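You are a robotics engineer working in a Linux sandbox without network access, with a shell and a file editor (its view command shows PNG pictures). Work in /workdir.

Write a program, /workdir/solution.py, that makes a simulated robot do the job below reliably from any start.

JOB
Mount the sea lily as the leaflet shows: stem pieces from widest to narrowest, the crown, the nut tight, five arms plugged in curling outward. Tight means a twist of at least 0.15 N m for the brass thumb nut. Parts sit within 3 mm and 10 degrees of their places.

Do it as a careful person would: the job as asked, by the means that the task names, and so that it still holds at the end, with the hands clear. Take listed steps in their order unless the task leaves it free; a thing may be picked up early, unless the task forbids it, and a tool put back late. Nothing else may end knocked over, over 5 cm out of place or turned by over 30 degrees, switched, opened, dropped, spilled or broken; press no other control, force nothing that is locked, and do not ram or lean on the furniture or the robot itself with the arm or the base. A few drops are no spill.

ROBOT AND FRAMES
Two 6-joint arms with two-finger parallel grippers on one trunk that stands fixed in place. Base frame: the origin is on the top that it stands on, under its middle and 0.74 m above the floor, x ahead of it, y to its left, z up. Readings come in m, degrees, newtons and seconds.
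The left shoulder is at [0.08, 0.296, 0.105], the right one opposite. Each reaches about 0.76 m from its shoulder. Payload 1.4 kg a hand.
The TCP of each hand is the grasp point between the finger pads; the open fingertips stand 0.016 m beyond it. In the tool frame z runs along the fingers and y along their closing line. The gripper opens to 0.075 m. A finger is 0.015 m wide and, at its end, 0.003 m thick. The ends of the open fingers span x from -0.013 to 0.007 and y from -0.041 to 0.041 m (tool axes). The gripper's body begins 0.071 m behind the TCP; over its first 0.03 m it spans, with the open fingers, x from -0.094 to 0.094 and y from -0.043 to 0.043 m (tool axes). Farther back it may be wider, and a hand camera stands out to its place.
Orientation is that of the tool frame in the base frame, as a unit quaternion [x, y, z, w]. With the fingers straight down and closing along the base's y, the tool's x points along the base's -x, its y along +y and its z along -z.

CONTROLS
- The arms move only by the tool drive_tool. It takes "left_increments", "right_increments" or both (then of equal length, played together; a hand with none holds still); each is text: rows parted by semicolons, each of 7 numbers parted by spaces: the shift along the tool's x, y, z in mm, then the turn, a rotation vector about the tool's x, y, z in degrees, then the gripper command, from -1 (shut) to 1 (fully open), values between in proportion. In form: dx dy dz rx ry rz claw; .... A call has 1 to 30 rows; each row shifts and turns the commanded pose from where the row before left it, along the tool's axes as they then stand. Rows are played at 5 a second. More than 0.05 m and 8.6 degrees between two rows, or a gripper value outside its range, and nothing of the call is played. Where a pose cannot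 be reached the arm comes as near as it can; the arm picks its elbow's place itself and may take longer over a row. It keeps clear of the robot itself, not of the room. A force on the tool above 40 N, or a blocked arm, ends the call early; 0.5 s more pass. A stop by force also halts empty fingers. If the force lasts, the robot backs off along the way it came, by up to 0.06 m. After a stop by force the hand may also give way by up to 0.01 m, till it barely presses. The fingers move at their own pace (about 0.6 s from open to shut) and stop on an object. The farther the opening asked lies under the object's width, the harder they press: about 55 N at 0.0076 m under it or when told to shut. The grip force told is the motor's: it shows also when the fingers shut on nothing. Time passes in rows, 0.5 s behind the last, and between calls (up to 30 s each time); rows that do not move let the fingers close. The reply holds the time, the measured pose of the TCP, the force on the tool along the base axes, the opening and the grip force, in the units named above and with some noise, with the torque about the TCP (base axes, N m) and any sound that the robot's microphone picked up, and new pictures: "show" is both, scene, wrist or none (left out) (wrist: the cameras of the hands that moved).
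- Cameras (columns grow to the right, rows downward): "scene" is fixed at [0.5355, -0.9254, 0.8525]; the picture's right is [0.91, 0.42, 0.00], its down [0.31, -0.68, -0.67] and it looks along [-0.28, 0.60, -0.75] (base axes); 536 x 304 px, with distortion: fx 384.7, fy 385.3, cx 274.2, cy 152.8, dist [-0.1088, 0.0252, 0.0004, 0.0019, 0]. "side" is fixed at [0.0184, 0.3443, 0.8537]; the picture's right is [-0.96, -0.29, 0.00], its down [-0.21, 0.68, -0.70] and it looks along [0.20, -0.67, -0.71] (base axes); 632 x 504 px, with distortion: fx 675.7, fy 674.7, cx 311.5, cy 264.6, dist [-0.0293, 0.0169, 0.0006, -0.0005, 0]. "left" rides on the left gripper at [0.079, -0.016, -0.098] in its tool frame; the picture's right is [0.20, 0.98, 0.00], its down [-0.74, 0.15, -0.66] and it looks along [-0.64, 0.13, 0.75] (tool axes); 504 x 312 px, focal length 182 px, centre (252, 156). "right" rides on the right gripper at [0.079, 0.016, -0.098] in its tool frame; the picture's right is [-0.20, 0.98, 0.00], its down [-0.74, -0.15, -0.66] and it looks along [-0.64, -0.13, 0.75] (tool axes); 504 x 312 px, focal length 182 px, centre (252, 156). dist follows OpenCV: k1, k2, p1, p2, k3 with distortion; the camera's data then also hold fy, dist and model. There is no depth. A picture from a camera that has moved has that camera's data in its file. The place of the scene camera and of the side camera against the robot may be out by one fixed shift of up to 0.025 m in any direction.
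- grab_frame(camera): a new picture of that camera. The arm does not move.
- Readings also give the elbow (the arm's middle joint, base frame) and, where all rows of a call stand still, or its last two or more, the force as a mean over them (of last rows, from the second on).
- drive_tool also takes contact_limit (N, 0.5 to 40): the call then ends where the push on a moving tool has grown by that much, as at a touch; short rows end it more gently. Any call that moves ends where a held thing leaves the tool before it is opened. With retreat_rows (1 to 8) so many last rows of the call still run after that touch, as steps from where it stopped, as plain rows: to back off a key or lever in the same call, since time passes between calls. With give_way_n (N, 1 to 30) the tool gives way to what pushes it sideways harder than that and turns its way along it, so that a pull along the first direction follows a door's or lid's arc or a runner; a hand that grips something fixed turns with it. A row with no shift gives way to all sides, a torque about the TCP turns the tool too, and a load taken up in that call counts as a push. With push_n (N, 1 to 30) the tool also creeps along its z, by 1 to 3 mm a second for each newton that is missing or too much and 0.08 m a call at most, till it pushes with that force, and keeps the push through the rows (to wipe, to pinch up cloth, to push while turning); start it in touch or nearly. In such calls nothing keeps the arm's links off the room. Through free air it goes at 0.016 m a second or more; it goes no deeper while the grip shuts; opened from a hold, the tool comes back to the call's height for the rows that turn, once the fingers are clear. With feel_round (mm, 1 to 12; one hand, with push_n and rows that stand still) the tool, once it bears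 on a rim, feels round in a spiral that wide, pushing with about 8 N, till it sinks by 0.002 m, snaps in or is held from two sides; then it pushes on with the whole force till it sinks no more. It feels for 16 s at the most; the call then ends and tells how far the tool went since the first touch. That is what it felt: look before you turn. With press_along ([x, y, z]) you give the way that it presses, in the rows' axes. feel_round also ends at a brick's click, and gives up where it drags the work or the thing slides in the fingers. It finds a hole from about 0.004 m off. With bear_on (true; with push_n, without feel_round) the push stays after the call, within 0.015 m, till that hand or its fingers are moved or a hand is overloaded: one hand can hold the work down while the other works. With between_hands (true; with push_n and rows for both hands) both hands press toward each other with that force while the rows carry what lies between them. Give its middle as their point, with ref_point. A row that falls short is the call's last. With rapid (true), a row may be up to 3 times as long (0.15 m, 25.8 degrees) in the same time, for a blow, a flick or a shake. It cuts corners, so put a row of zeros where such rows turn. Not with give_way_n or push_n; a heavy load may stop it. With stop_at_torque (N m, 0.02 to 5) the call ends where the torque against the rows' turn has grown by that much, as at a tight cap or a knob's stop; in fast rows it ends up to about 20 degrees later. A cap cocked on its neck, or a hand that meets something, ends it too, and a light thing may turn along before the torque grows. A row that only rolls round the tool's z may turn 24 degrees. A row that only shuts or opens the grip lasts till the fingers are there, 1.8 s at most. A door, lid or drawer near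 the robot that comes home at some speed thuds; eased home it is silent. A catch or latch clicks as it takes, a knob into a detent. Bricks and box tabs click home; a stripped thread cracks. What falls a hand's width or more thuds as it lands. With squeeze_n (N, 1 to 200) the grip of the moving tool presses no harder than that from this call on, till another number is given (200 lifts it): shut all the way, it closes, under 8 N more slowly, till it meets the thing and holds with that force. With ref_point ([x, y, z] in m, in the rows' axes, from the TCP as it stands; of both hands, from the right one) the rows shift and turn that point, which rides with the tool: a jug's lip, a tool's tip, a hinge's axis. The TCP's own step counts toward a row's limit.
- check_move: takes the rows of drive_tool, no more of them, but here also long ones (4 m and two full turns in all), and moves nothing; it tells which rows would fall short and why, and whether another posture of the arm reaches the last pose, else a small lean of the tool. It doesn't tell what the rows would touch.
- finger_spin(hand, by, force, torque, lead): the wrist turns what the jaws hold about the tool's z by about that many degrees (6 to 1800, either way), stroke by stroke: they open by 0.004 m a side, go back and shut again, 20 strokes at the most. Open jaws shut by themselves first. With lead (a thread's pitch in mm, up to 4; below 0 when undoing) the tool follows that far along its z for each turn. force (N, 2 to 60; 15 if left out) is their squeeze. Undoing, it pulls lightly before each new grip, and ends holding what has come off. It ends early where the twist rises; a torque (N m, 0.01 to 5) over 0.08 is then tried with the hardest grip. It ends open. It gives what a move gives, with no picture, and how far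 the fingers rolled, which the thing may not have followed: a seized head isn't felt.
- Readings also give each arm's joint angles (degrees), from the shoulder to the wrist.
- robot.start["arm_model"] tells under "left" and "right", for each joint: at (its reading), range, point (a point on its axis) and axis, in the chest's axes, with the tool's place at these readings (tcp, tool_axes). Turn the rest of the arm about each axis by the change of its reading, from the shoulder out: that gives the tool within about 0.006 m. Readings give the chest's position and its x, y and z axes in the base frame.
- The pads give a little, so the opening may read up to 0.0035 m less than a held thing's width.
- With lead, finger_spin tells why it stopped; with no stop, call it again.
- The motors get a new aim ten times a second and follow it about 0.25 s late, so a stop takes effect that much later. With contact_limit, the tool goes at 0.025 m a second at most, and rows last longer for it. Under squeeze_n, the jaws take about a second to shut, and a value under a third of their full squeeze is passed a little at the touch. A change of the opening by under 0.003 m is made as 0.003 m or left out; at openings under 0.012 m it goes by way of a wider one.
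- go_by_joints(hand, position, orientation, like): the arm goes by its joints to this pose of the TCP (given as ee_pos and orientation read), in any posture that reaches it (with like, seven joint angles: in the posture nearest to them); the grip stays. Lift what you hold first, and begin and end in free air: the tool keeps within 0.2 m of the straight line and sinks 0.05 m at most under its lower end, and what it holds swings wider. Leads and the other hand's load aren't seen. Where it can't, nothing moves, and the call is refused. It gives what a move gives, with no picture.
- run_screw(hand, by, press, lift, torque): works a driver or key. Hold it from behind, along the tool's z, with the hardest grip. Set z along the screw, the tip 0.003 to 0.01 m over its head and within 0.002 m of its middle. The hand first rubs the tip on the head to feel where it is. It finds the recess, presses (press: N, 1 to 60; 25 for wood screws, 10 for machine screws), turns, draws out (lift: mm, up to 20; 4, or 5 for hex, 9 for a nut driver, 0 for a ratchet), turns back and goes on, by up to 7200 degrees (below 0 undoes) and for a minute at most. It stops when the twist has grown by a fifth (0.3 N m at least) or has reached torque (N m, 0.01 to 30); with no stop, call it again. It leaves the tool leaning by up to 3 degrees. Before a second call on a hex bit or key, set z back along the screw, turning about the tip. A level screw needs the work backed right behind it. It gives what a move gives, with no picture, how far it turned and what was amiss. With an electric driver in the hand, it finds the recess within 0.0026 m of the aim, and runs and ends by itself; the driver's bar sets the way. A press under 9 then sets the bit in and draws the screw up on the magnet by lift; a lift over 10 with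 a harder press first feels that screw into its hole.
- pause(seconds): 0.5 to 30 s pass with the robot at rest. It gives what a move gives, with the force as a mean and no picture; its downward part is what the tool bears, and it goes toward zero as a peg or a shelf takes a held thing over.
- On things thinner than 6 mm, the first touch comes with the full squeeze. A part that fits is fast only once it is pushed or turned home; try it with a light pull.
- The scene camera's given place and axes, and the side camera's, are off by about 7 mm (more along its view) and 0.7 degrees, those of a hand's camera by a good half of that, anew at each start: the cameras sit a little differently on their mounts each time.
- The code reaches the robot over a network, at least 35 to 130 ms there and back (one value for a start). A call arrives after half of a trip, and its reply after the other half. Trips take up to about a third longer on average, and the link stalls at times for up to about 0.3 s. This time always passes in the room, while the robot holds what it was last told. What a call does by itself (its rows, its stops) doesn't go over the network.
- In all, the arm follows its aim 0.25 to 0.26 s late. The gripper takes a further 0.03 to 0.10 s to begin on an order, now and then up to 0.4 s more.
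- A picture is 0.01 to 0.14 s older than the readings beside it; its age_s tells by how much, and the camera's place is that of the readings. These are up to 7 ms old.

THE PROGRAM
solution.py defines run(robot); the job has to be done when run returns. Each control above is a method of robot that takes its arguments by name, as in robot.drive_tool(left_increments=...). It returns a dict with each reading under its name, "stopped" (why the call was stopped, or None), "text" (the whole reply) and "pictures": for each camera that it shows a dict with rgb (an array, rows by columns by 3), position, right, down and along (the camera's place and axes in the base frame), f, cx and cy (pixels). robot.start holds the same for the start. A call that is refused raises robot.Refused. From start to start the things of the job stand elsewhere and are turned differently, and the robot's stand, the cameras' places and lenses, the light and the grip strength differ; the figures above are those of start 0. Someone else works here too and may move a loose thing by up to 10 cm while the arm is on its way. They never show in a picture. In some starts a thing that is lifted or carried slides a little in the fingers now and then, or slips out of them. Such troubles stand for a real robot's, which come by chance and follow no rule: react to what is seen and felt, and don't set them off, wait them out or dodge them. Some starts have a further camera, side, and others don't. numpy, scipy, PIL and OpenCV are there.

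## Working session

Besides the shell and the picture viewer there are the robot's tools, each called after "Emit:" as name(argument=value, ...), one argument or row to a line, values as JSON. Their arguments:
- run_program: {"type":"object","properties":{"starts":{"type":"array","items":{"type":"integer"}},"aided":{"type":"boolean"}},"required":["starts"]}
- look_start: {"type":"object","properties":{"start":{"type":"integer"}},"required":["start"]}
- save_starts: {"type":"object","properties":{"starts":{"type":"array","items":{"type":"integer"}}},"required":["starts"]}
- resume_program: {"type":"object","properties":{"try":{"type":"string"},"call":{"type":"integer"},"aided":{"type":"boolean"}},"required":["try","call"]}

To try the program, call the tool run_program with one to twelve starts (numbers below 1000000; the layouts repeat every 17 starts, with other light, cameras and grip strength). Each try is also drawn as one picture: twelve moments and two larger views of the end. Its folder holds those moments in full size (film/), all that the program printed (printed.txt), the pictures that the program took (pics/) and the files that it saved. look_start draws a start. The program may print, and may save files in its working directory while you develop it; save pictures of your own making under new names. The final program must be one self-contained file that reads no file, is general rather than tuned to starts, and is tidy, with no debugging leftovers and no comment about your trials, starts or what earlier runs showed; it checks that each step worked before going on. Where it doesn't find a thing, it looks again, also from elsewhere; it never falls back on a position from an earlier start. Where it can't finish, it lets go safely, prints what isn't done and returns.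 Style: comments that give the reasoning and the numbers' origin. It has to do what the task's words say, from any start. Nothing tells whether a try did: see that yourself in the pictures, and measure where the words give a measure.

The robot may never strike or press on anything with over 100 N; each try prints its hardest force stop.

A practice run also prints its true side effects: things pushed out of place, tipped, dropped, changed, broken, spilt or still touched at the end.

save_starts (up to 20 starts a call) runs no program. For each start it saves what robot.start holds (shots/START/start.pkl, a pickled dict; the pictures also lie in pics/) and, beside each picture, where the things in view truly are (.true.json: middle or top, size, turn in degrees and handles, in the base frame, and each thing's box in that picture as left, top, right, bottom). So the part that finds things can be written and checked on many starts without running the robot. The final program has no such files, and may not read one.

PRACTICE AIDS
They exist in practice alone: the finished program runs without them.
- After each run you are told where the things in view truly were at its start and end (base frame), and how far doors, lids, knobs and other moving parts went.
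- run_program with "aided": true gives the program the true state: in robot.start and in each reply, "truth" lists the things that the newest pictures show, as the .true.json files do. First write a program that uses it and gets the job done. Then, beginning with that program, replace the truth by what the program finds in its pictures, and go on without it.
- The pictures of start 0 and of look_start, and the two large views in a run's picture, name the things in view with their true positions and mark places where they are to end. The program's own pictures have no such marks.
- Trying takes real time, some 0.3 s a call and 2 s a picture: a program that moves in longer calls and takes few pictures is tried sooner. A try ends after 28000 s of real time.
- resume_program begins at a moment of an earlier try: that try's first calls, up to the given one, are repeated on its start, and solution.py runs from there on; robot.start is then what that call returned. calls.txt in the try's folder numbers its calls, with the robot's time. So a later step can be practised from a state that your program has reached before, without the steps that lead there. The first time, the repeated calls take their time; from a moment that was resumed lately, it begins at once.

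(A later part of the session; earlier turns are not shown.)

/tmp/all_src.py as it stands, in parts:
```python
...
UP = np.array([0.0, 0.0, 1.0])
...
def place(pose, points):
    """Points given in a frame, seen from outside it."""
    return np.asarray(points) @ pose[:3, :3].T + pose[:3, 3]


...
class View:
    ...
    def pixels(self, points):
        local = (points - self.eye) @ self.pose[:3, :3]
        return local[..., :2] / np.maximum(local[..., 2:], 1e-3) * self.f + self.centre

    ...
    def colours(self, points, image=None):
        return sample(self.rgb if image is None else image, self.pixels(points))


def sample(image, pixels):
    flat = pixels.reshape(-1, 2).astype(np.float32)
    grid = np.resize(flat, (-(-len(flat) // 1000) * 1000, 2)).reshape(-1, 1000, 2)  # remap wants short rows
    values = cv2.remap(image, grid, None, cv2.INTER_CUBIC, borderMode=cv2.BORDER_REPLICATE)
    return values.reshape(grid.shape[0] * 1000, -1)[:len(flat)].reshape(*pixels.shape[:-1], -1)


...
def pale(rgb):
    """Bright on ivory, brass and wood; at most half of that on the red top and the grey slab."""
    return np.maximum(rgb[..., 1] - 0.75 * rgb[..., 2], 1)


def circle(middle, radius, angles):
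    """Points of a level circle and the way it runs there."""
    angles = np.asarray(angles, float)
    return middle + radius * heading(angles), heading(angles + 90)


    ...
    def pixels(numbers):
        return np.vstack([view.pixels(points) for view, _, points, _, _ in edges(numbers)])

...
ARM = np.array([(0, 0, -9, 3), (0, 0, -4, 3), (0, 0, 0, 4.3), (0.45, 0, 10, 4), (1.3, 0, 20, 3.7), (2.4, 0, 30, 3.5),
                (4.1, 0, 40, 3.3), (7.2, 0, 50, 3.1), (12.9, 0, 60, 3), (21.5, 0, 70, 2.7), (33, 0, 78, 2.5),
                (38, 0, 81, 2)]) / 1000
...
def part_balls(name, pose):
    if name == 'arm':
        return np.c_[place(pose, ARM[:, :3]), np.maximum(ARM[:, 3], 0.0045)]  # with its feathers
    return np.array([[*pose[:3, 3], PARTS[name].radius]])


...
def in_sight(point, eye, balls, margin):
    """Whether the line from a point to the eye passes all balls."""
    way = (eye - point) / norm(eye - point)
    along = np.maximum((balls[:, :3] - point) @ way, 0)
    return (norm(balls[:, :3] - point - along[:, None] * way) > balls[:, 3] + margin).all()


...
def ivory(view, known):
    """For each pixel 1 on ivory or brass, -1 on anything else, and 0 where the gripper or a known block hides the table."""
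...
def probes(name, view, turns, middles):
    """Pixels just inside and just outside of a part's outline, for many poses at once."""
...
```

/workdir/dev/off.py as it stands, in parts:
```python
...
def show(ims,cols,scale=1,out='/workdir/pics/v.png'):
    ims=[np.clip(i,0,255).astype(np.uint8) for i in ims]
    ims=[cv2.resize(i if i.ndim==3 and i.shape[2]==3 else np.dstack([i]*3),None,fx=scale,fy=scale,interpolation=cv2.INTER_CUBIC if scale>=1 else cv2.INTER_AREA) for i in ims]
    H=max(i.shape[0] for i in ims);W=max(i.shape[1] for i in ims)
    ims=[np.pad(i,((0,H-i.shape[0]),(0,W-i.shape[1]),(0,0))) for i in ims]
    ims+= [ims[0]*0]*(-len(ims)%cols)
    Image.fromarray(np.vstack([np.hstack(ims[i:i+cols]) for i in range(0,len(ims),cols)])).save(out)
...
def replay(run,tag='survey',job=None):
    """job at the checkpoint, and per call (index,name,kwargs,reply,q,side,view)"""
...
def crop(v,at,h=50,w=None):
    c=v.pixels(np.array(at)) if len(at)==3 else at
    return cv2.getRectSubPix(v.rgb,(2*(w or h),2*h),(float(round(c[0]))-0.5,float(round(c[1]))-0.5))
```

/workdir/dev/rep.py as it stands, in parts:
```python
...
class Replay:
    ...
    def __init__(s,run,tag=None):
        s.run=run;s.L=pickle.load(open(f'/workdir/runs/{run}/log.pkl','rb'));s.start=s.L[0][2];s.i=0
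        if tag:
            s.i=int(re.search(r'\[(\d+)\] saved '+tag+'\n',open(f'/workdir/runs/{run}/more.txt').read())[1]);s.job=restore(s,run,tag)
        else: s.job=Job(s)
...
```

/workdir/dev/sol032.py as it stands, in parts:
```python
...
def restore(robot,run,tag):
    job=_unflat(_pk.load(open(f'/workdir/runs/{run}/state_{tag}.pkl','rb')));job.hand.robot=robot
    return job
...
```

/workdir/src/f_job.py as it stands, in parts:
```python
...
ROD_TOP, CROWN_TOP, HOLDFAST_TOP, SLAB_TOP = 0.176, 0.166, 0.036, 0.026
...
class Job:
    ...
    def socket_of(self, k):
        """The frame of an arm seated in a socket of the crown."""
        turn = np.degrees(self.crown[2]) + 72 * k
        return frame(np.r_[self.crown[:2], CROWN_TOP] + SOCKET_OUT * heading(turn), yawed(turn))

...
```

```bash
cd /workdir && cat src/e_hand.py
```

```text
# ---------------------------------------------------------------- moving

NO_LOAD = np.zeros((0, 4))


def block(middle, top, radius=0.0, half=(0, 0), yaw=0.0, foot=-1.0):
    """An upright obstacle: a box with half sides `half`, grown by `radius`."""
    return np.array([[middle[0], middle[1], yaw, *half, radius, foot, top]])


@lru_cache(None)
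def hand_balls(opening):
    """The gripper as balls (x, y, z, radius) in the tool frame."""
    balls = [(0.079, 0.015, -0.098, 0.024), (0.04, 0.01, -0.115, 0.018)]  # the camera and its stalk
    for z in (0.012, 0.006, 0, -0.008, -0.018, -0.03, -0.046, -0.066):
        # Each finger is a wedge that thickens and widens toward a slide as long as the gripper's body.
        radius = np.interp(-z, [-0.013, 0.008, 0.017, 0.052], [0.0016, 0.0033, 0.005, 0.0155])
        front, back = 0.006 - radius, (0.85 * z - 0.019 if z > -0.05 else -0.096) + radius
        for x in np.linspace(front, min(front, back), 2 + int(abs(front - back) / (1.6 * radius))):
            balls += [(x, side * (opening / 2 + radius), z, radius) for side in (1, -1)]
    balls += [(x, y, -0.086, 0.018) for x in np.linspace(-0.08, -0.006, 5) for y in np.linspace(-0.03, 0.03, 4)]
    return np.array(balls)


def clearance(balls, blocks):
    """The least distance from any ball to any block or to the table."""
    dx, dy = balls[:, None, 0] - blocks[:, 0], balls[:, None, 1] - blocks[:, 1]
    cos, sin = np.cos(blocks[:, 2]), np.sin(blocks[:, 2])
    level = np.hypot(np.maximum(np.abs(dx * cos + dy * sin) - blocks[:, 3], 0),
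                     np.maximum(np.abs(dy * cos - dx * sin) - blocks[:, 4], 0)) - blocks[:, 5]
    upright = np.maximum(balls[:, None, 2] - blocks[:, 7], blocks[:, 6] - balls[:, None, 2])
    apart = np.hypot(np.maximum(level, 0), np.maximum(upright, 0)) + np.minimum(np.maximum(level, upright), 0)
    return (np.minimum(apart.min(1), balls[:, 2]) - balls[:, 3]).min()


class Hand:
    """The right hand, driven in true coordinates."""

    def __init__(self, robot):
        self.robot, self.model = robot, Model(robot.start)
        self.arm = self.model.arm
        self.q, self.side = self.model.joints(robot.start), np.zeros(6)
        self.opening = robot.start['right_width']  # the opening last asked for
        self.load = NO_LOAD  # what it holds, as balls in the tool frame
        self.note(robot.start)

    def note(self, reply):
        q = self.model.joints(reply)
        self.side = self.side_at(q)
        self.q, self.reply, self.width = q, reply, reply['right_width']
        self.force = np.array(reply.get('right_mean force', reply['right_ft_force']))
        self.halted = bool(reply.get('stopped')) or 'out of reach' in reply['text']
        self.view = View(self.model, reply, self.side) if 'right' in reply.get('pictures', {}) else None

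    def side_at(self, q):
        return np.clip(self.side + (q - self.q) / np.radians(0.12), -1, 1)

    @property
    def pose(self):
        return self.model.tool(self.q, self.side)

    def joints_for(self, pose, near=None, room=1.5):
        """Readings for a true pose that keep `room` degrees off the joints' limits, or None."""
        q = self.model.readings_for(pose, 0, near)
        return q if self.arm.room(q) >= room else None

    def rows(self, poses, first=None):
        """Rows that lead through poses as the motors read them.

        They start from the reading, not from the last command, so whatever the arm trails by
        is carried along and made up for.
        """
        last, rows = self.arm.chain(self.q if first is None else first)[0], []
        for pose in poses:
            step = inverse(last) @ pose
            rows.append([*step[:3, 3] * 1000, *np.degrees(rotvec(step[:3, :3]))])
            last = pose
        return rows

    def text(self, rows):
        claw = np.clip(self.opening / 0.0375 - 1, -1, 1)
        return ';'.join(' '.join(f'{value:.4f}' for value in [*row, claw]) for row in rows)

    def play(self, rows, look=False, **options):
        """Plays rows; False if they were cut short."""
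        rows = list(rows) + [[0] * 6] * (2 if look else 0)  # a picture lags, so the hand rests first
        for first in range(0, len(rows), 30):
            if look and first + 30 >= len(rows):
                options['show'] = 'wrist'
            self.note(self.robot.drive_tool(right_increments=self.text(rows[first:first + 30]), **options))
            if len(self.load) and self.width < 0.5 * self.held_width:
                self.load = NO_LOAD
                raise Slipped('a part slipped out of the fingers')
            if self.halted:
                return False
        return True

    def line(self, pose, step=0.02, onward=False, shake=0.0, **options):
        """Goes straight to a true pose.

        onward: the rows start at the last aim instead, as they have to when the hand was held back.
        shake: degrees by which the joints swing on the way, which takes the sticking out of them.
        """
        q = self.model.readings_for(pose, self.side, self.q)
        if q is None:
            raise Trouble('a pose is out of reach')
        first = self.aim if onward else self.q
        q = self.model.readings_for(pose, self.side_at(q), q)
        start = self.arm.chain(first)[0]
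        way = gap(start, self.arm.chain(q)[0])
        count = int(max(norm(way[:3]) / step, np.degrees(norm(way[3:])) / 6)) + 1
        poses = [stepped(start, way * k / count) for k in range(1, count + 1)]
        if shake:
            poses += poses[-1:] * 5
            swing = self.arm.jacobian(q)[1] @ np.radians([0.5, 1, -1, 1, 0.8, 0.8]) * shake
            fade = np.minimum(1, np.arange(len(poses))[::-1] / 4)
            poses = [stepped(p, swing * f * (-1) ** k) for k, (p, f) in enumerate(zip(poses[::-1], fade[::-1]))][::-1]
        self.aim = q
        return self.play(self.rows(poses, first), **options)

    def settle(self, pose, within=0.0008, tries=4):
        """Friction leaves the arm a millimetre or two off; a few nudges take that out.

        False if the hand stays far off: something is in its way, and more nudges would only press harder.
        """
        before = np.zeros(3)
        for _ in range(tries):
            off = gap(self.pose, pose)
            blocked = norm(before) > 0.003 and norm(off[:3] - before) < 0.3 * norm(before)
            if blocked or norm(off[:3]) < within and np.degrees(norm(off[3:])) < 1:
                break
            before = off[:3]
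            self.line(stepped(pose, -0.25 * off), shake=1.0)
        return norm(gap(self.pose, pose)[:3]) < 0.004

    def touch(self, point, start, depth):
        """Lowers a held point (tool frame) from `start` until it is held up. Returns its height there."""
        axes = self.pose[:3, :3]
        self.settle(frame(start - axes @ point, axes), 0.001, 2)
        self.aim = self.q
        for down in np.arange(0.004, depth + 0.003, 0.004):
            self.line(frame(start - down * UP - axes @ point, axes), 0.002, onward=True, shake=1.0)
            z = place(self.pose, point)[2]
            if z > start[2] - down + 0.0025:
                self.line(frame([*start[:2], z + 0.003] - axes @ point, axes), onward=True)
                return z
        raise Trouble('felt nothing where the part is to go')

    def feed(self, point, mouth, depth, taps=80):
        """Lowers a held point (tool frame) by `depth` into the hole at `mouth`. False if it finds no way in.

        Neither hole nor hand is known to better than a millimetre. So wherever the point is held up,
        the hole is taken to be less likely there, and the point is tried again at the likeliest place.
        """
        axes, bias, end = self.pose[:3, :3], np.zeros(2), mouth[2] - depth

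        def go(xy, height, shake=1.0):
            self.line(frame(np.r_[xy + bias, height] - axes @ point, axes), 0.002, onward=True, shake=shake)
            return place(self.pose, point)

        round_it = level_grid([0, 0], 0.006, 0.0002, 0)[..., :2].reshape(-1, 2)
        at_first = (1 + (norm(round_it) / 0.0012) ** 2) ** -2
        self.aim, odds, middle, spot, z = self.q, at_first, mouth[:2], mouth[:2], place(self.pose, point)[2]
        rims, stuck, deepest = [mouth[2] - 0.001], 0, mouth[2]
        for _ in range(taps):
            aim = max(z - 0.006, end - 0.002) - 0.0015 * stuck
            at = go(spot, aim)
            say('   tap', stuck, (spot - mouth[:2]) * 1000, 'aim %.1f' % ((aim - mouth[2]) * 1000), (at - mouth) * 1000, self.force)
            if at[2] < end + 0.0005:
                return True
            sunk = np.median(rims[-7:]) - at[2]
            if sunk > 0.0015 and stuck < (6 if sunk > 0.004 else 2):
                # It is in, or on the lip. A close fit jams easily, so it is pressed harder before it is lifted.
                stuck, spot, z = stuck + 1, at[:2], at[2]
                if z < deepest - 0.001:
                    stuck, odds, middle, deepest = 0, at_first, spot, z
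                continue
            bias += 0.3 * (spot - at[:2])
            if at[2] < aim + 0.002 or sunk < -0.012:
                z = aim
            else:
                rims += [at[2]] * (not stuck)
                odds = odds * (1 - 0.8 * np.exp(-(norm(middle + round_it - at[:2]) / 0.0009) ** 2))
                odds = odds * (1 - 0.3 * np.exp(-(norm(middle + round_it - spot) / 0.0009) ** 2))
                go(spot, at[2] + 0.001, 0)
                spot, z, stuck = middle + round_it[odds.argmax()], at[2] + 0.002, 0
                go(spot, z + 0.001)
        return False

    def look(self):
        self.play([], look=True)
        return self.view

    def grip(self, opening, **options):
        self.opening = opening
        self.play([[0] * 6] * 3, **options)

    def hold(self, load):
        self.load, self.held_width = load, self.width

    def release(self, opening, **options):
        self.load = NO_LOAD
        self.grip(opening, **options)

    def balls(self, q, opening=None, load=None):
        """Hand, load, wrist and forearm as balls in the room."""
        pose, _, at = self.arm.chain(q + self.model.errors(q, 0, self.model.x))
        opening = max(self.opening, self.width) if opening is None else opening
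        local = np.vstack([hand_balls(round(opening, 3)), self.load if load is None else load])
        knuckle = place(pose, [-0.044, 0, -0.125])
        links = [np.linspace(a, b, n) for a, b, n in ((knuckle, at[4], 3), (at[4], at[3], 3), (at[3], at[2], 7))]
        middles = place(self.model.stand(self.model.x), np.vstack([place(pose, local[:, :3]), *links]))
        return np.c_[middles, np.r_[local[:, 3], [0.036] * 13]]

    def between(self, a, b, step):
        """Joint angles from a to b, so close that the hand moves by about `step` between them."""
        tools = [self.arm.chain(q)[0] for q in np.linspace(a, b, 9)]
        ways = np.array([gap(p, n) for p, n in zip(tools, tools[1:])])
        count = int(8 * max(norm(ways[:, :3]).max(), 0.25 * norm(ways[:, 3:]).max()) / step) + 1
        return np.linspace(a, b, count + 1)[1:]

    def stops(self, ends):
        """Places that a way between these joint angles might pass: the likely ones, then random ones without end."""
        poses = [self.model.tool(q) for q in ends]
        likely = [shifted(pose, UP * up - pose[:3, 2] * back + pose[:3, 1] * aside) for up, back, aside in (
            (0.04, 0, 0), (0, 0.06, 0), (0.09, 0, 0), (0.14, 0, 0), (0.02, 0.12, 0), (0.07, 0, 0.07), (0.07, 0, -0.07))
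                  for pose in poses]
        likely += [frame(self.arm.foot + out * heading(turn) + z * UP, facing(turn, lean))
                   for out, z, lean in ((0.26, 0.32, 42), (0.4, 0.25, 35), (0.17, 0.23, 25), (0.18, 0.13, 5), (0.4, 0.33, 52))
                   for turn in (bearing(pose[:3, 3] - self.arm.foot) for pose in poses)]
        yield from (q for q in map(self.joints_for, likely) if q is not None)
        dice = np.random.default_rng(0)
        while True:
            q = ends[0] + dice.choice([0, 0, 0.5, 1, 1]) * (ends[1] - ends[0]) + dice.normal(0, dice.choice([0.06, 0.15, 0.3]), 6)
            if self.arm.room(q) > 2:
                yield q

    def route(self, goal, blocks, margin=0.015, tries=24):
        """Joint angles to pass on a way to the goal that keeps `margin` from the blocks, or None.

        From either end a tree of clear moves grows by one stop after the other, until the two meet.
        """
        ends = [self.q, goal]
        balls_at = [self.balls(q) for q in ends]
        tight = [room - 0.3 * abs(room) - 0.0005 for room in (clearance(balls, blocks) for balls in balls_at)]

        def roomy(q):
            """Near a tight start or goal, the room asked for grows with the distance from it."""
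            balls = self.balls(q)
            return clearance(balls, blocks) > min(margin, *(t + 0.15 * norm(balls - b).mean() for t, b in zip(tight, balls_at)))

        def passes(a, b):
            path = self.between(a, b, 0.008)
            return all(map(roomy, chain(path[3::6], path)))

        if passes(*ends):
            return ends
        trees = [[[q]] for q in ends]
        for q in filter(roomy, islice(self.stops(ends), tries)):
            ways = []
            for tree in trees:
                nearest = tree[:1] + sorted(tree[1:], key=lambda way: norm(way[-1] - q))[:3]
                tree += islice((way + [q] for way in nearest if passes(way[-1], q)), 1)
                ways += tree[-1:] * (tree[-1][-1] is q)
            if len(ways) == 2:
                way, short = ways[0] + ways[1][-2::-1], [self.q]
                while len(way) > 1:
                    way = way[next(k for k in range(len(way) - 1, 0, -1) if k == 1 or passes(way[0], way[k])):]
                    short.append(way[0])
                return short
        return None

    def paced(self, a, b, blocks):
        """Joint angles for the rows from a to b: slow at the ends and near obstacles, as a fast arm strays more."""
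        path, last = self.between(a, b, 0.004), 0
        for k, q in enumerate(path, 1):
            stride = np.clip(min(clearance(self.balls(q), blocks) / 0.008, 1 + 0.7 * min(k, len(path) - k)), 2, 7)
            if k - last >= stride or k == len(path):
                last = k
                yield q

    def travel(self, pose, blocks, look=False):
        """Goes to a pose through free air."""
        for _ in range(3):
            goal = self.joints_for(pose)
            ways = (self.route(goal, blocks, *effort) for effort in ((0.03, 40), (0.015, 400), (0.008, 400)))
            way = None if goal is None else next(filter(None, ways), None)
            if way is None:
                raise Trouble('found no clear way for the arm')
            path = [self.arm.chain(q)[0] for a, b in zip(way, way[1:]) for q in self.paced(a, b, blocks)]
            played = self.play(self.rows(path), look=look)
            if self.reply['stopped'] or played and norm(gap(self.pose, pose)[:3]) > 0.025:
                raise Trouble('the arm met something on its way')
            if played:
                return self.view
        raise Trouble('the arm did not get to its goal')

    def allowed(self, poses):
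        """Whether the robot would let the hand, opened as it is now, pass these poses without meeting itself."""
        joints = [self.q]
        for q in map(self.joints_for, poses):
            if q is None:
                return False
            joints += list(self.between(joints[-1], q, 0.15))
        rows = self.rows(self.arm.chain(q)[0] for q in joints[1:])
        return 'fall short' not in self.robot.check_move(right_increments=self.text(rows))['text']
```

```bash
cd /workdir && grep -n -A1 "^def \|^class " src/a_core.py src/b_view.py src/c_find.py src/d_shapes.py | grep -v "^--" | cut -d: -f3- | cut -c1-170 | grep -v "^src.*-$" | sed 's/^src[^ ]* //' | head -120; sed -n '/^def fit_crown/,/^def /p' src/*.py | head -40; cat dev/x13.py
```

```text
class Trouble(Exception):
   """A step could not be done or did not work."""
class Slipped(Trouble):
   """The hand has lost what it held."""
def rot(vector):
   return cv2.Rodrigues(np.asarray(vector, float))[0]
def rotvec(matrix):
   return Rotation.from_matrix(matrix).as_rotvec()
def frame(position, axes=EYE):
   pose = np.eye(4)
def place(pose, points):
   """Points given in a frame, seen from outside it."""
def inverse(pose):
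3].T @ pose[:3, 3], pose[:3, :3].T)
def shifted(pose, by):
3, :3])
def gap(a, b):
   """Shift and turn (base axes) that take pose a to pose b."""
def stepped(pose, by):
3], rot(by[3:]) @ pose[:3, :3])
def heading(degrees):
   a = np.radians(degrees)
def bearing(vector):
   return np.degrees(np.arctan2(vector[1], vector[0]))
def wrap(degrees, period=360):
   return (degrees + period / 2) % period - period / 2
def yawed(degrees):
   return rot(UP * np.radians(degrees))
def facing(yaw, lean):

def lean_of(pose):
   """The lean with which facing() gives these tool axes."""
def backed(pose, by=0.04):
   """Where the hand is before it slides its fingers round a thing."""
def norm(vector):
   return np.linalg.norm(vector, axis=-1)
class Kinematics:
   """The right arm as the motors see it. Angles are in radians."""
class Model:
   """Where the hand and its camera truly are, given the motors' readings.
def camera_pose(picture):
   axes = np.array([picture['right'], picture['down'], picture['along']]).T
def gripper_mask(shape):
   """False where the hand camera sees its own gripper, wide open."""
class View:
   """One picture of the right hand's camera and the true pose that it was taken from."""
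def sample(image, pixels):
   flat = pixels.reshape(-1, 2).astype(np.float32)
def level_grid(middle, half, step, z):
   a = np.arange(-half, half + step / 2, step)
def find_features(view):
   # The pictures are small, so they are doubled first. SIFT's places are a quarter pixel off.
def match(a, b):
   """Pairs of features that look alike and fit one motion of the camera."""
def feature_tracks(views):
   """For each spot of the room that shows in three pictures or more, its (picture, pixel) pairs."""
def triangulate(views, track):
   eyes = np.array([views[i].eye for i, _ in track])
def calibrate(model, views, marks=(), rounds=20):

def pale(rgb):
   """Bright on ivory, brass and wood; at most half of that on the red top and the grey slab."""
def circle(middle, radius, angles):
   """Points of a level circle and the way it runs there."""
def polygon(corners, count, margin=0.12):
   """Points on the sides of a polygon and the way it runs there."""
def across(view, image, points, directions, steps):
   """Which way is left of an outline in the picture, and the image so many pixels that way."""
def fit_edges(edges, start, spread, reaches=(3, 1.5, 1.2)):
   """Moves a model's numbers until its outlines lie on the pictures' edges.
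def hole_middle(view, guess, radius=BORE_RADIUS):
   """The middle of a dark round hole in a level face, as the centre of its darkness."""
def find_discs(view):
   """The stem pieces, crown and nut that stand on the table in this picture.
def group_discs(discs, within):
   """Sightings sorted into one list for each thing, the nearest sighting first."""
def level_marks(views):
   """The parts' bores, whose heights are known, as marks for calibrate()."""
def socket_outlines(x, z, sockets):

def fit_rim(view, top):
   """The middle of the crown's top, in all three directions, from the far half of its rim; or None."""
def fit_crown(view, top, yaw, free):
   """(x, y, yaw of socket 0) of a crown whose top is near `top`, and the share of the free sockets' edges found."""
def rim_share(view, top, radius):
   """How much of the far rim of a stem piece with its top there shows pale against the slab or the table."""
def tint(rgb):

def likeness(tints, to):
   return np.exp(-((tints - to) ** 2).sum(-1) / (2 * 0.1 ** 2))
def table_tint(tints, valid):
   """The red top's tint in this light."""
def flat_pose(x):
   """The frame at (x, y, yaw), on the table unless a height follows."""
def search_shape(views, shape, middle, half):

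def fit_shape(views, shape, x, reaches=(4, 2, 1.5)):
   """The share of a block's outline that the pictures bear out, and its exact place, as for flat_pose()."""
def find_shape(views, shape, middle, half):
   """Where a block is, or None. A slab turned the wrong way fits by up to two thirds."""
def easel_blocks(spots):
   """The leaflet's easel as stacked obstacles, from the spots on its printed face.
def fit_crown(view, top, yaw, free):
    """(x, y, yaw of socket 0) of a crown whose top is near `top`, and the share of the free sockets' edges found."""
    image, round_it = pale(view.rgb), np.arange(0, 360, 10)

    def rim(x):
        return view, view.rgb, *circle(np.r_[x[:2], top[2]], CROWN_RADIUS, round_it), 0

    middle = np.r_[fit_edges(lambda x: [rim(x)], top[:2], [0.002] * 2, (4, 2, 1.2))[0], top[2]]
    yaws = np.arange(0, 72.0) if yaw is None else np.degrees(yaw) + np.arange(-30.0, 31)
    spokes = heading(yaws[:, None] + 72 * np.array(free))

    def shade(out, aside=0.0):
        return np.log(np.maximum(view.colours(middle + out * spokes + aside * np.cross(UP, spokes), image)[..., 0], 1))

    dark = np.minimum(shade(SOCKET_OUT, 0.0048), shade(SOCKET_OUT, -0.0048))
    dark = np.clip(dark - (shade(SOCKET_OUT) + shade(SOCKET_OUT + 0.0015)) / 2, -0.1, 1).sum(1)
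    x, _, good = fit_edges(lambda x: [(view, image, *socket_outlines(x, top[2], free), 0), rim(x)],
                           [*middle[:2], np.radians(yaws[gaussian_filter1d(dark, 2).argmax()])], [0.001, 0.001, 0.05],
                           (1.5, 1.2, 1.2))
    return x, good[:-len(round_it)].mean()


def rim_share(view, top, radius):

def drop_on_way(job,pose,dice):
    hand=job.hand;blocks=job.blocks()
    way=hand.route(hand.joints_for(pose),blocks,0.015,400)
    path=[hand.arm.chain(q)[0] for a,b in zip(way,way[1:]) for q in hand.paced(a,b,blocks)]
    rows=hand.rows(path)+[[0]*6]*3;n=dice.integers(1,len(rows)-1)
    while n>25: hand.play(rows[:20]);rows=rows[20:];n-=20
    t=hand.text(rows[:n]);hand.opening=hand.width+0.008;hand.load=NO_LOAD
    hand.note(hand.robot.drive_tool(right_increments=t+';'+hand.text(rows[n:n+3])))
    say('dropped',job.carried,n,hand.pose[:3,3]*1000)
def looks(job,names):
    hand=job.hand;hand.opening=0.075;T={}
    for v in job.tour(job.rod):
        for t in hand.reply['truth']:
            if any(n in t['name'] for n in names) and 'clamp' not in t['name'] and t['centre'][2]<0.1: T[tuple(t['centre'])]=t
    say('toured')
    for t in T.values():
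        p=np.array(t['centre'])-[0.012,0,0]
        for tw in ((-30,-15,-45,0),(30,15,45,60)): job.look_at(p,(0.17,0.2,0.25,0.3),tw,(28,35,42,50))
        say('looked',t['name'],t['centre'],t['tilt'])
    save(job,'end')
def run(robot):
    job=Job(robot);job.survey();save(job,'survey');dice=np.random.default_rng(int(job.base[0]*1e6))
    for name in PARTS:
        try:
            job.take(name)
            drop_on_way(job,frame(job.rod+0.21*UP,facing(job.turn_to(job.rod),lean_of(job.hand.pose))),dice)
        except Trouble as e: say('TROUBLE',e)
    looks(job,['stem','crown','nut'])
_QUIET=('tap','stroke','grip','down','saved','at rod','plan','curl','>>','dropped')
```

```bash
cd /workdir && ls runs/035_start22 | grep -v img_ | tr '\n' ' '; for r in 033_start3 034_start14 034_start2 034_start4 035_start22 035_start16 035_start24 035_start25 035_start26; do echo $r $(grep DONE runs/$r/printed.txt) $(grep -E "^\[[0-9]+\] base" runs/$r/more.txt | tail -1 | cut -c1-150); done; cat dev/off.py; cat /tmp/a.py | head -40
```

```text
calls.txt film film.png log.pkl more.txt pics printed.txt solution.py state_arm1.pkl state_arm2.pkl state_arm3.pkl state_arm4.pkl state_arm5.pkl state_nut.pkl state_survey.pkl state_tight.pkl 033_start3 [568 1308] DONE 8.303 -8.797 [553] base [ 1.72 1.03 -3.84] [([0.36, -0.22, 0.088], -52.0, 0)]
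034_start14 [547 1262] DONE 9.641 -5.719 [535] base [ 0.47 2.7 -2.33] [([0.422, -0.335, 0.088], -21.0, 0)]
034_start2 [670 1514] DONE 8.291 -8.337 [668] base [ 0.86 1.31 -2.7 ] [([0.364, -0.291, 0.088], -45.0, 0)]
034_start4 [693 1530] DONE 9.565 -10.2 [692] base [-0.54 2.32 -1.9 ] [([0.338, -0.237, 0.088], -23.0, 0)]
035_start22 [695 1546] DONE 8.023 -9.344 [666] base [ 1.18 -0.31 -4.25] [([0.389, -0.355, 0.088], -64.0, 0)]
035_start16 [770 1538] DONE 4.441 -6.331 [769] base [ 5.76 4.7 -31.7 ] [([0.342, -0.308, 0.088], -35.0, 0)]
035_start24 [699 1547] DONE 9.223 -10.43 [687] base [ 1.28 2.37 -2.57] [([0.376, -0.252, 0.088], -53.0, 0)]
035_start25 [532 1236] DONE 9.681 4.724 [518] base [ 2.16 2.84 -2.46] [([0.325, -0.241, 0.088], -28.0, 0)]
035_start26 [680 1394] DONE 6.272 -5.97 [665] base [ 1.53 4.39 355.64] [([0.324, -0.27, 0.088], -3.0, 0)]
import os,glob,pickle,time,sys
os.environ['OMP_NUM_THREADS']='1';os.environ['OPENBLAS_NUM_THREADS']='1'
open('/tmp/all_src.py','w').write(''.join(open(f).read() for f in sorted(glob.glob('/workdir/src/[a-y]_*.py'))));exec(compile(open('/tmp/all_src.py').read(),'/tmp/all_src.py','exec'))
def say(*a): print(*a)
from PIL import Image
np.set_printoptions(precision=2,suppress=True,linewidth=190)
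SET=[0,1,2,4,5,6,7,9,10,12,14,16]
def load(run):
    L=pickle.load(open(f'/workdir/runs/{run}/log.pkl','rb'))
    st=L[0]['reply'];model=Model(st);V=[];q=model.joints(st);side=np.zeros(6)
    for l in L[1:]:
        r=l['reply']
        if 'right_joint angles' not in r: continue
        q2=model.joints(r);side=np.clip(side+(q2-q)/np.radians(0.11),-1,1);q=q2
        if 'right' in r.get('pictures',{}):
            v=View(model,r,side);v.tag=l['tag'];v.truth=r.get('truth');V.append(v)
    return model,V,st
def dump(name,*o):
    pickle.dump(o,open(f'/workdir/dev/{name}.pkl','wb'))
def get(name): return pickle.load(open(f'/workdir/dev/{name}.pkl','rb'))
def show(ims,cols,scale=1,out='/workdir/pics/v.png'):
    ims=[np.clip(i,0,255).astype(np.uint8) for i in ims]
    ims=[cv2.resize(i if i.ndim==3 and i.shape[2]==3 else np.dstack([i]*3),None,fx=scale,fy=scale,interpolation=cv2.INTER_CUBIC if scale>=1 else cv2.INTER_AREA) for i in ims]
    H=max(i.shape[0] for i in ims);W=max(i.shape[1] for i in ims)
    ims=[np.pad(i,((0,H-i.shape[0]),(0,W-i.shape[1]),(0,0))) for i in ims]
    ims+= [ims[0]*0]*(-len(ims)%cols)
    Image.fromarray(np.vstack([np.hstack(ims[i:i+cols]) for i in range(0,len(ims),cols)])).save(out)
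def truths(V):
    T={}
    for v in V[::-1]:
        for t in v.truth or []: T[t['name']]=t
    return T
def gauge(V):
    """rigid map truth frame -> my frame, from the discs"""
    T=truths(V);A=[];B=[]
    for g in group_discs([d for v in V[:15] for d in find_discs(v)],0.012):
        if len(g)<2: continue
        t=min(T.values(),key=lambda t:norm(np.array(t['centre'][:2])-g[0].top[:2]))
        A.append(t['centre'][:2]);B.append(np.mean([d.top[:2] for d in g[:3]],0))
    A=np.array(A);B=np.array(B);a=A-A.mean(0);b=B-B.mean(0)
    ang=np.degrees(np.arctan2((a[:,0]*b[:,1]-a[:,1]*b[:,0]).sum(),(a*b).sum()));R=yawed(ang)
    return frame(np.r_[B.mean(0),0]-R@np.r_[A.mean(0),0],R),ang
_h=open('/workdir/dev/harness.py').read();exec(_h[_h.index('def _flat'):_h.index('def truth(')].replace('_pk','pickle'))
def replay(run,tag='survey',job=None):
    """job at the checkpoint, and per call (index,name,kwargs,reply,q,side,view)"""
    job=job or restore(None,run,tag);m=job.hand.model
    L=pickle.load(open(f'/workdir/runs/{run}/log.pkl','rb'));q=None;side=np.zeros(6);out=[]
    for i,(n,k,r) in enumerate(L):
        if 'right_joint angles' not in r: out.append(None);continue
        for c,p in r.get('pictures',{}).items():
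            if 'rgb' not in p: p['rgb']=cv2.imread(f'/workdir/runs/{run}/img_{i}_{c}.png')[...,::-1].copy()
        q2=m.joints(r)
        if q is not None: side=np.clip(side+(q2-q)/np.radians(0.12),-1,1)
        q=q2
        out.append(dict(i=i,n=n,k=k,r=r,q=q,side=side,pose=m.tool(q,side),v=View(m,r,side) if 'right' in r.get('pictures',{}) else None))
    return job,out
def crop(v,at,h=50,w=None):
    c=v.pixels(np.array(at)) if len(at)==3 else at
    return cv2.getRectSubPix(v.rgb,(2*(w or h),2*h),(float(round(c[0]))-0.5,float(round(c[1]))-0.5))
exec(open('/workdir/dev/off.py').read())
import re
ims=[]
for run in ('037_start2','038_start25','036_start19','036_start28'):
    job,L=replay(run,'end');job.loose={};txt=open(f'/workdir/runs/{run}/printed.txt').read()
    last=int(re.search(r'\[(\d+) \d+\] toured',txt)[1])
    for i,name,c,tilt in re.findall(r'\[(\d+) \d+\] looked (.*) (\[.*\]) (\d+)',txt):
        V=[l['v'] for l in L[last+1:int(i)+1] if l and l['v']];last=int(i);c=np.array(eval(c))
        if not V or (run[-2:]=='28' and tilt=='0' and c[2]<0.011): continue
        name='arm' if 'arm' in name else 'nut' if 'nut' in name else 'crown' if 'crown' in name else name
        t=time.time();S=[(v,ivory(v,job.blocks(but=['slab']))) for v in V]
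        s,p=fit_fallen(name,S,job.floor_at,frame(c-[0.012,0,0]),0.02 if name=='arm' else 0.04)
        mid=place(p,[0.0178,0,0.035]) if name=='arm' else p[:3,3]
        print(run,name,len(V),'%.2f %.1fs'%(s,time.time()-t),(mid-c)*1000,tilt,'%.0f'%np.degrees(np.arccos(p[2,2])))
        v=V[-1];ce=np.round(v.pixels(mid));im=cv2.resize(crop(v,ce,55),None,fx=2,fy=2)
        for P,col in zip(probes(name,v,p[None,:3,:3],p[None,:3,3]),((0,0,255),(0,255,0))):
            for q in P[0]: cv2.circle(im,tuple(np.int32((q-ce+55.5)*2)),1,col,-1)
        ims.append(im)
show(ims,6,1)
```

```bash
cd /workdir && cat > /tmp/c.py <<'EOF'
exec(open('/workdir/dev/off.py').read())
import re
ims=[]
for run in '033_start3 034_start14 034_start2 034_start4 035_start22 035_start16 035_start24 035_start25 035_start26'.split():
    job,L=replay(run,'arm5')
    calls=[int(i) for i in re.findall(r'\[(\d+)\] base \[',open(f'/workdir/runs/{run}/more.txt').read())]
    n=int(re.search(r'\[(\d+)\] saved arm5',open(f'/workdir/runs/{run}/more.txt').read())[1])
    i=max(c for c in calls if c<=n);v=L[i]['v']
    im=ivory(v,[]);c0=job.crown.copy();S=[]
    D=np.arange(-30,31,2)
    for d in D:
        job.crown=c0+[0,0,np.radians(d)]
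        P=np.array([job.socket_of(k) for k in range(5)])
        inner,outer=(sample(im,at)[...,0] for at in probes('arm',v,P[:,:3,:3],P[:,:3,3]))
        S.append((inner.mean(1)-outer.mean(1))/2)
    S=np.array(S);b=S.sum(1).argmax()
    job.crown=c0+[0,0,np.radians(D[b])]
    sp=np.array([v.colours(place(job.socket_of(k),ARM[6:11,:3]),im)[:,0].mean() for k in range(5)])
    print(run,i,D[b],S[b],sp,[(t['name'][:5],t['yaw']) for t in L[i]['r']['truth'] if 'crown' in t['name'] or 'base' in t['name']],np.degrees([job.base[2],job.crown[2]]))
    ce=np.round(v.pixels(job.rod+0.2*UP));o=cv2.resize(crop(v,ce,75),None,fx=2,fy=2)
    for k in range(5):
        for q in v.pixels(place(job.socket_of(k),ARM[2:,:3])): cv2.circle(o,tuple(np.int32((q-ce+75.5)*2)),1,(0,0,255),-1)
    ims.append(o)
show(ims,5,1)
EOF
python3 /tmp/c.py
```

```text
033_start3 519 10 [ 0.22  0.1   0.41  0.04 -0.05] [ 1.   -0.01  0.19 -0.73 -0.42] [('sea l', 0.0), ('sea l', 69.0)] [   0.07 -224.85]
034_start14 524 30 [ 0.18  0.09  0.1   0.27 -0.01] [ 0.8   0.61  0.16  0.61 -1.  ] [('sea l', -19.0), ('sea l', -21.0)] [ 342.07 -296.04]
034_start2 643 -8 [-0.02  0.19  0.08  0.34  0.35] [-1.    1.    0.99  0.61  0.25] [('sea l', -13.0), ('sea l', 55.0)] [ 347.65 -329.3 ]
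034_start4 666 -30 [0.01 0.24 0.03 0.32 0.22] [-1.    1.    0.39  1.    0.96] [('sea l', -4.0), ('sea l', 65.0)] [  -3.73 -341.93]
035_start22 635 12 [ 0.04  0.2   0.15  0.22 -0.03] [ 0.   -0.22  0.01 -0.72 -0.24] [('sea l', -24.0), ('sea l', -27.0)] [ 335.87 -249.04]
035_start16 761 10 [ 0.18  0.34 -0.05  0.19  0.32] [-0.08  1.   -0.44  0.2   1.  ] [('sea l', -3.0), ('sea l', 66.0)] [ 357.18 -313.2 ]
035_start24 653 26 [ 0.27  0.04  0.39 -0.04  0.16] [ 0.89 -0.86  0.61 -1.    0.71] [('sea l', -2.0), ('sea l', 67.0)] [  -1.58 -212.39]
035_start25 497 -8 [ 0.07  0.05  0.19 -0.01  0.06] [0.24 0.6  0.95 0.7  0.58] [('sea l', -14.0), ('sea l', -5.0)] [ 346.39 -318.56]
035_start26 642 12 [ 0.34  0.18 -0.1   0.4   0.01] [ 0.8   1.01 -1.    0.93 -1.  ] [('sea l', 4.0), ('sea l', 2.0)] [   3.19 -291.73]
```

View /workdir/pics/v.png

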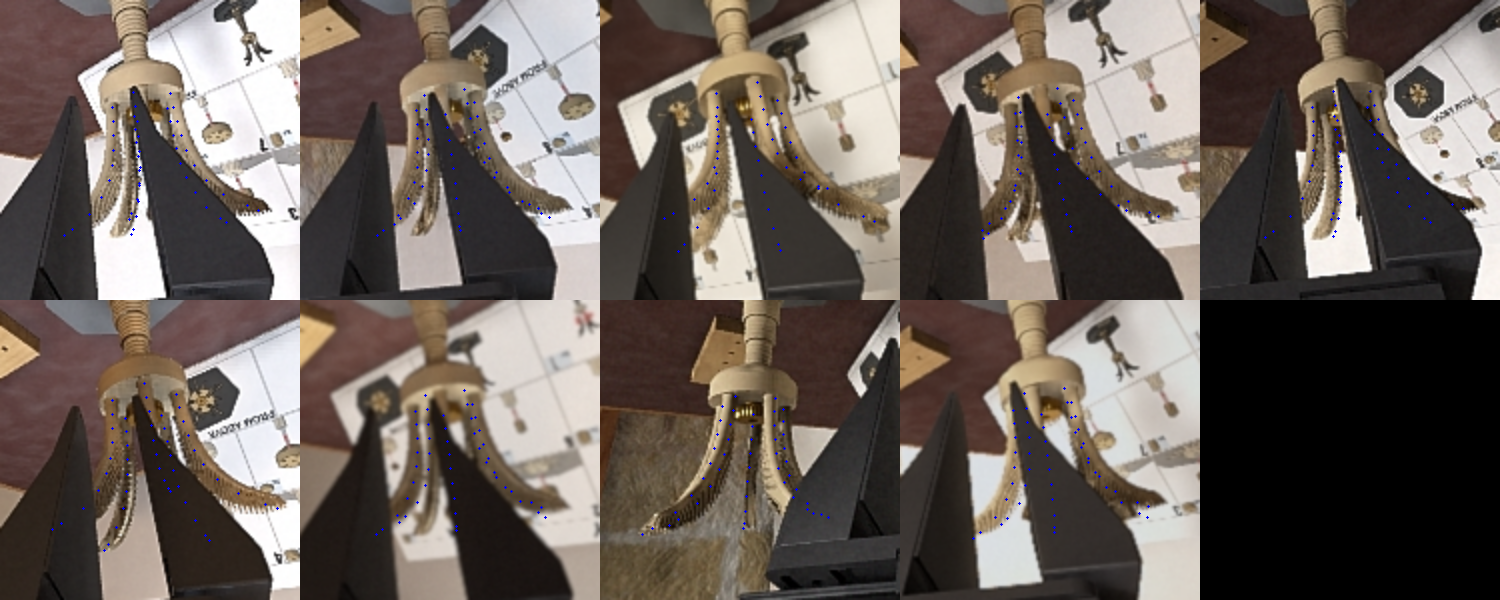

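```bash
cd /workdir && cat > /tmp/c.py <<'EOF'
exec(open('/workdir/dev/off.py').read())
import re
F=[];P=[];miss=0
for run in '033_start3 034_start14 034_start2 034_start4 035_start22 035_start16 035_start24 035_start25 035_start26'.split():
    job,L=replay(run,'arm5');txt=open(f'/workdir/runs/{run}/more.txt').read()
    calls=[int(i) for i in re.findall(r'\[(\d+)\] crown \[',txt)]
    for a in range(1,5):
        job=restore(None,run,'arm%d'%a)
        n=int(re.search(r'\[(\d+)\] saved arm%d'%a,txt)[1])
        i=max(c for c in calls if c<=n);v=L[i]['v'];im=pale(v.rgb);top=np.r_[job.crown[:2],CROWN_TOP]
        for k in range(5):
            hiding=np.vstack([[*top+0.006*UP,0.0115]]+[part_balls('arm',job.socket_of(j)) for j in job.plugged if j!=k])
            s=job.socket_of(k)
            if not in_sight(s[:3,3],v.eye,hiding,0.0025):
                miss+=k==job.plugged[-1];continue
            sh=np.log(np.maximum(v.colours(place(s,np.array([[0,0,0],[0.0015,0,0],[0,0.0048,0],[0,-0.0048,0]])),im)[:,0],1))
            (P if k in job.plugged else F).append(min(sh[2:])-sh[:2].mean())
print(np.sort(F));print(np.sort(P));print(miss)
EOF
python3 /tmp/c.py
```

```text
[0.69 0.7  0.83 0.83 0.86 0.92 0.94 0.96 1.   1.01 1.03 1.07 1.09 1.11 1.13 1.14 1.15 1.17 1.19 1.19 1.2  1.22 1.23 1.25 1.31 1.32 1.32 1.35 1.38 1.4  1.41 1.42 1.47 1.48 1.48 1.49 1.5
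 1.5  1.51 1.53 1.53 1.56 1.56 1.56 1.58 1.59 1.6  1.64 1.64 1.65 1.66 1.69 1.7  1.71 1.79 1.98 2.01 2.08 2.15 2.15 2.16 2.19 2.21 2.22 2.26 2.29 2.29 2.33 2.35 2.38 2.51 2.53 2.69 2.7
 3.05 3.13 3.37 3.63]
[-1.05 -1.02 -1.01 -0.91 -0.9  -0.89 -0.84 -0.78 -0.69 -0.63 -0.62 -0.61 -0.57 -0.53 -0.49 -0.46 -0.46 -0.44 -0.42 -0.4  -0.38 -0.36 -0.36 -0.36 -0.35 -0.32 -0.32 -0.31 -0.28 -0.26 -0.25
 -0.25 -0.23 -0.23 -0.2  -0.18 -0.17 -0.16 -0.16 -0.15 -0.13 -0.12 -0.11 -0.09 -0.08 -0.08 -0.07 -0.06 -0.05 -0.04 -0.02  0.18  0.19  0.55]
32
```

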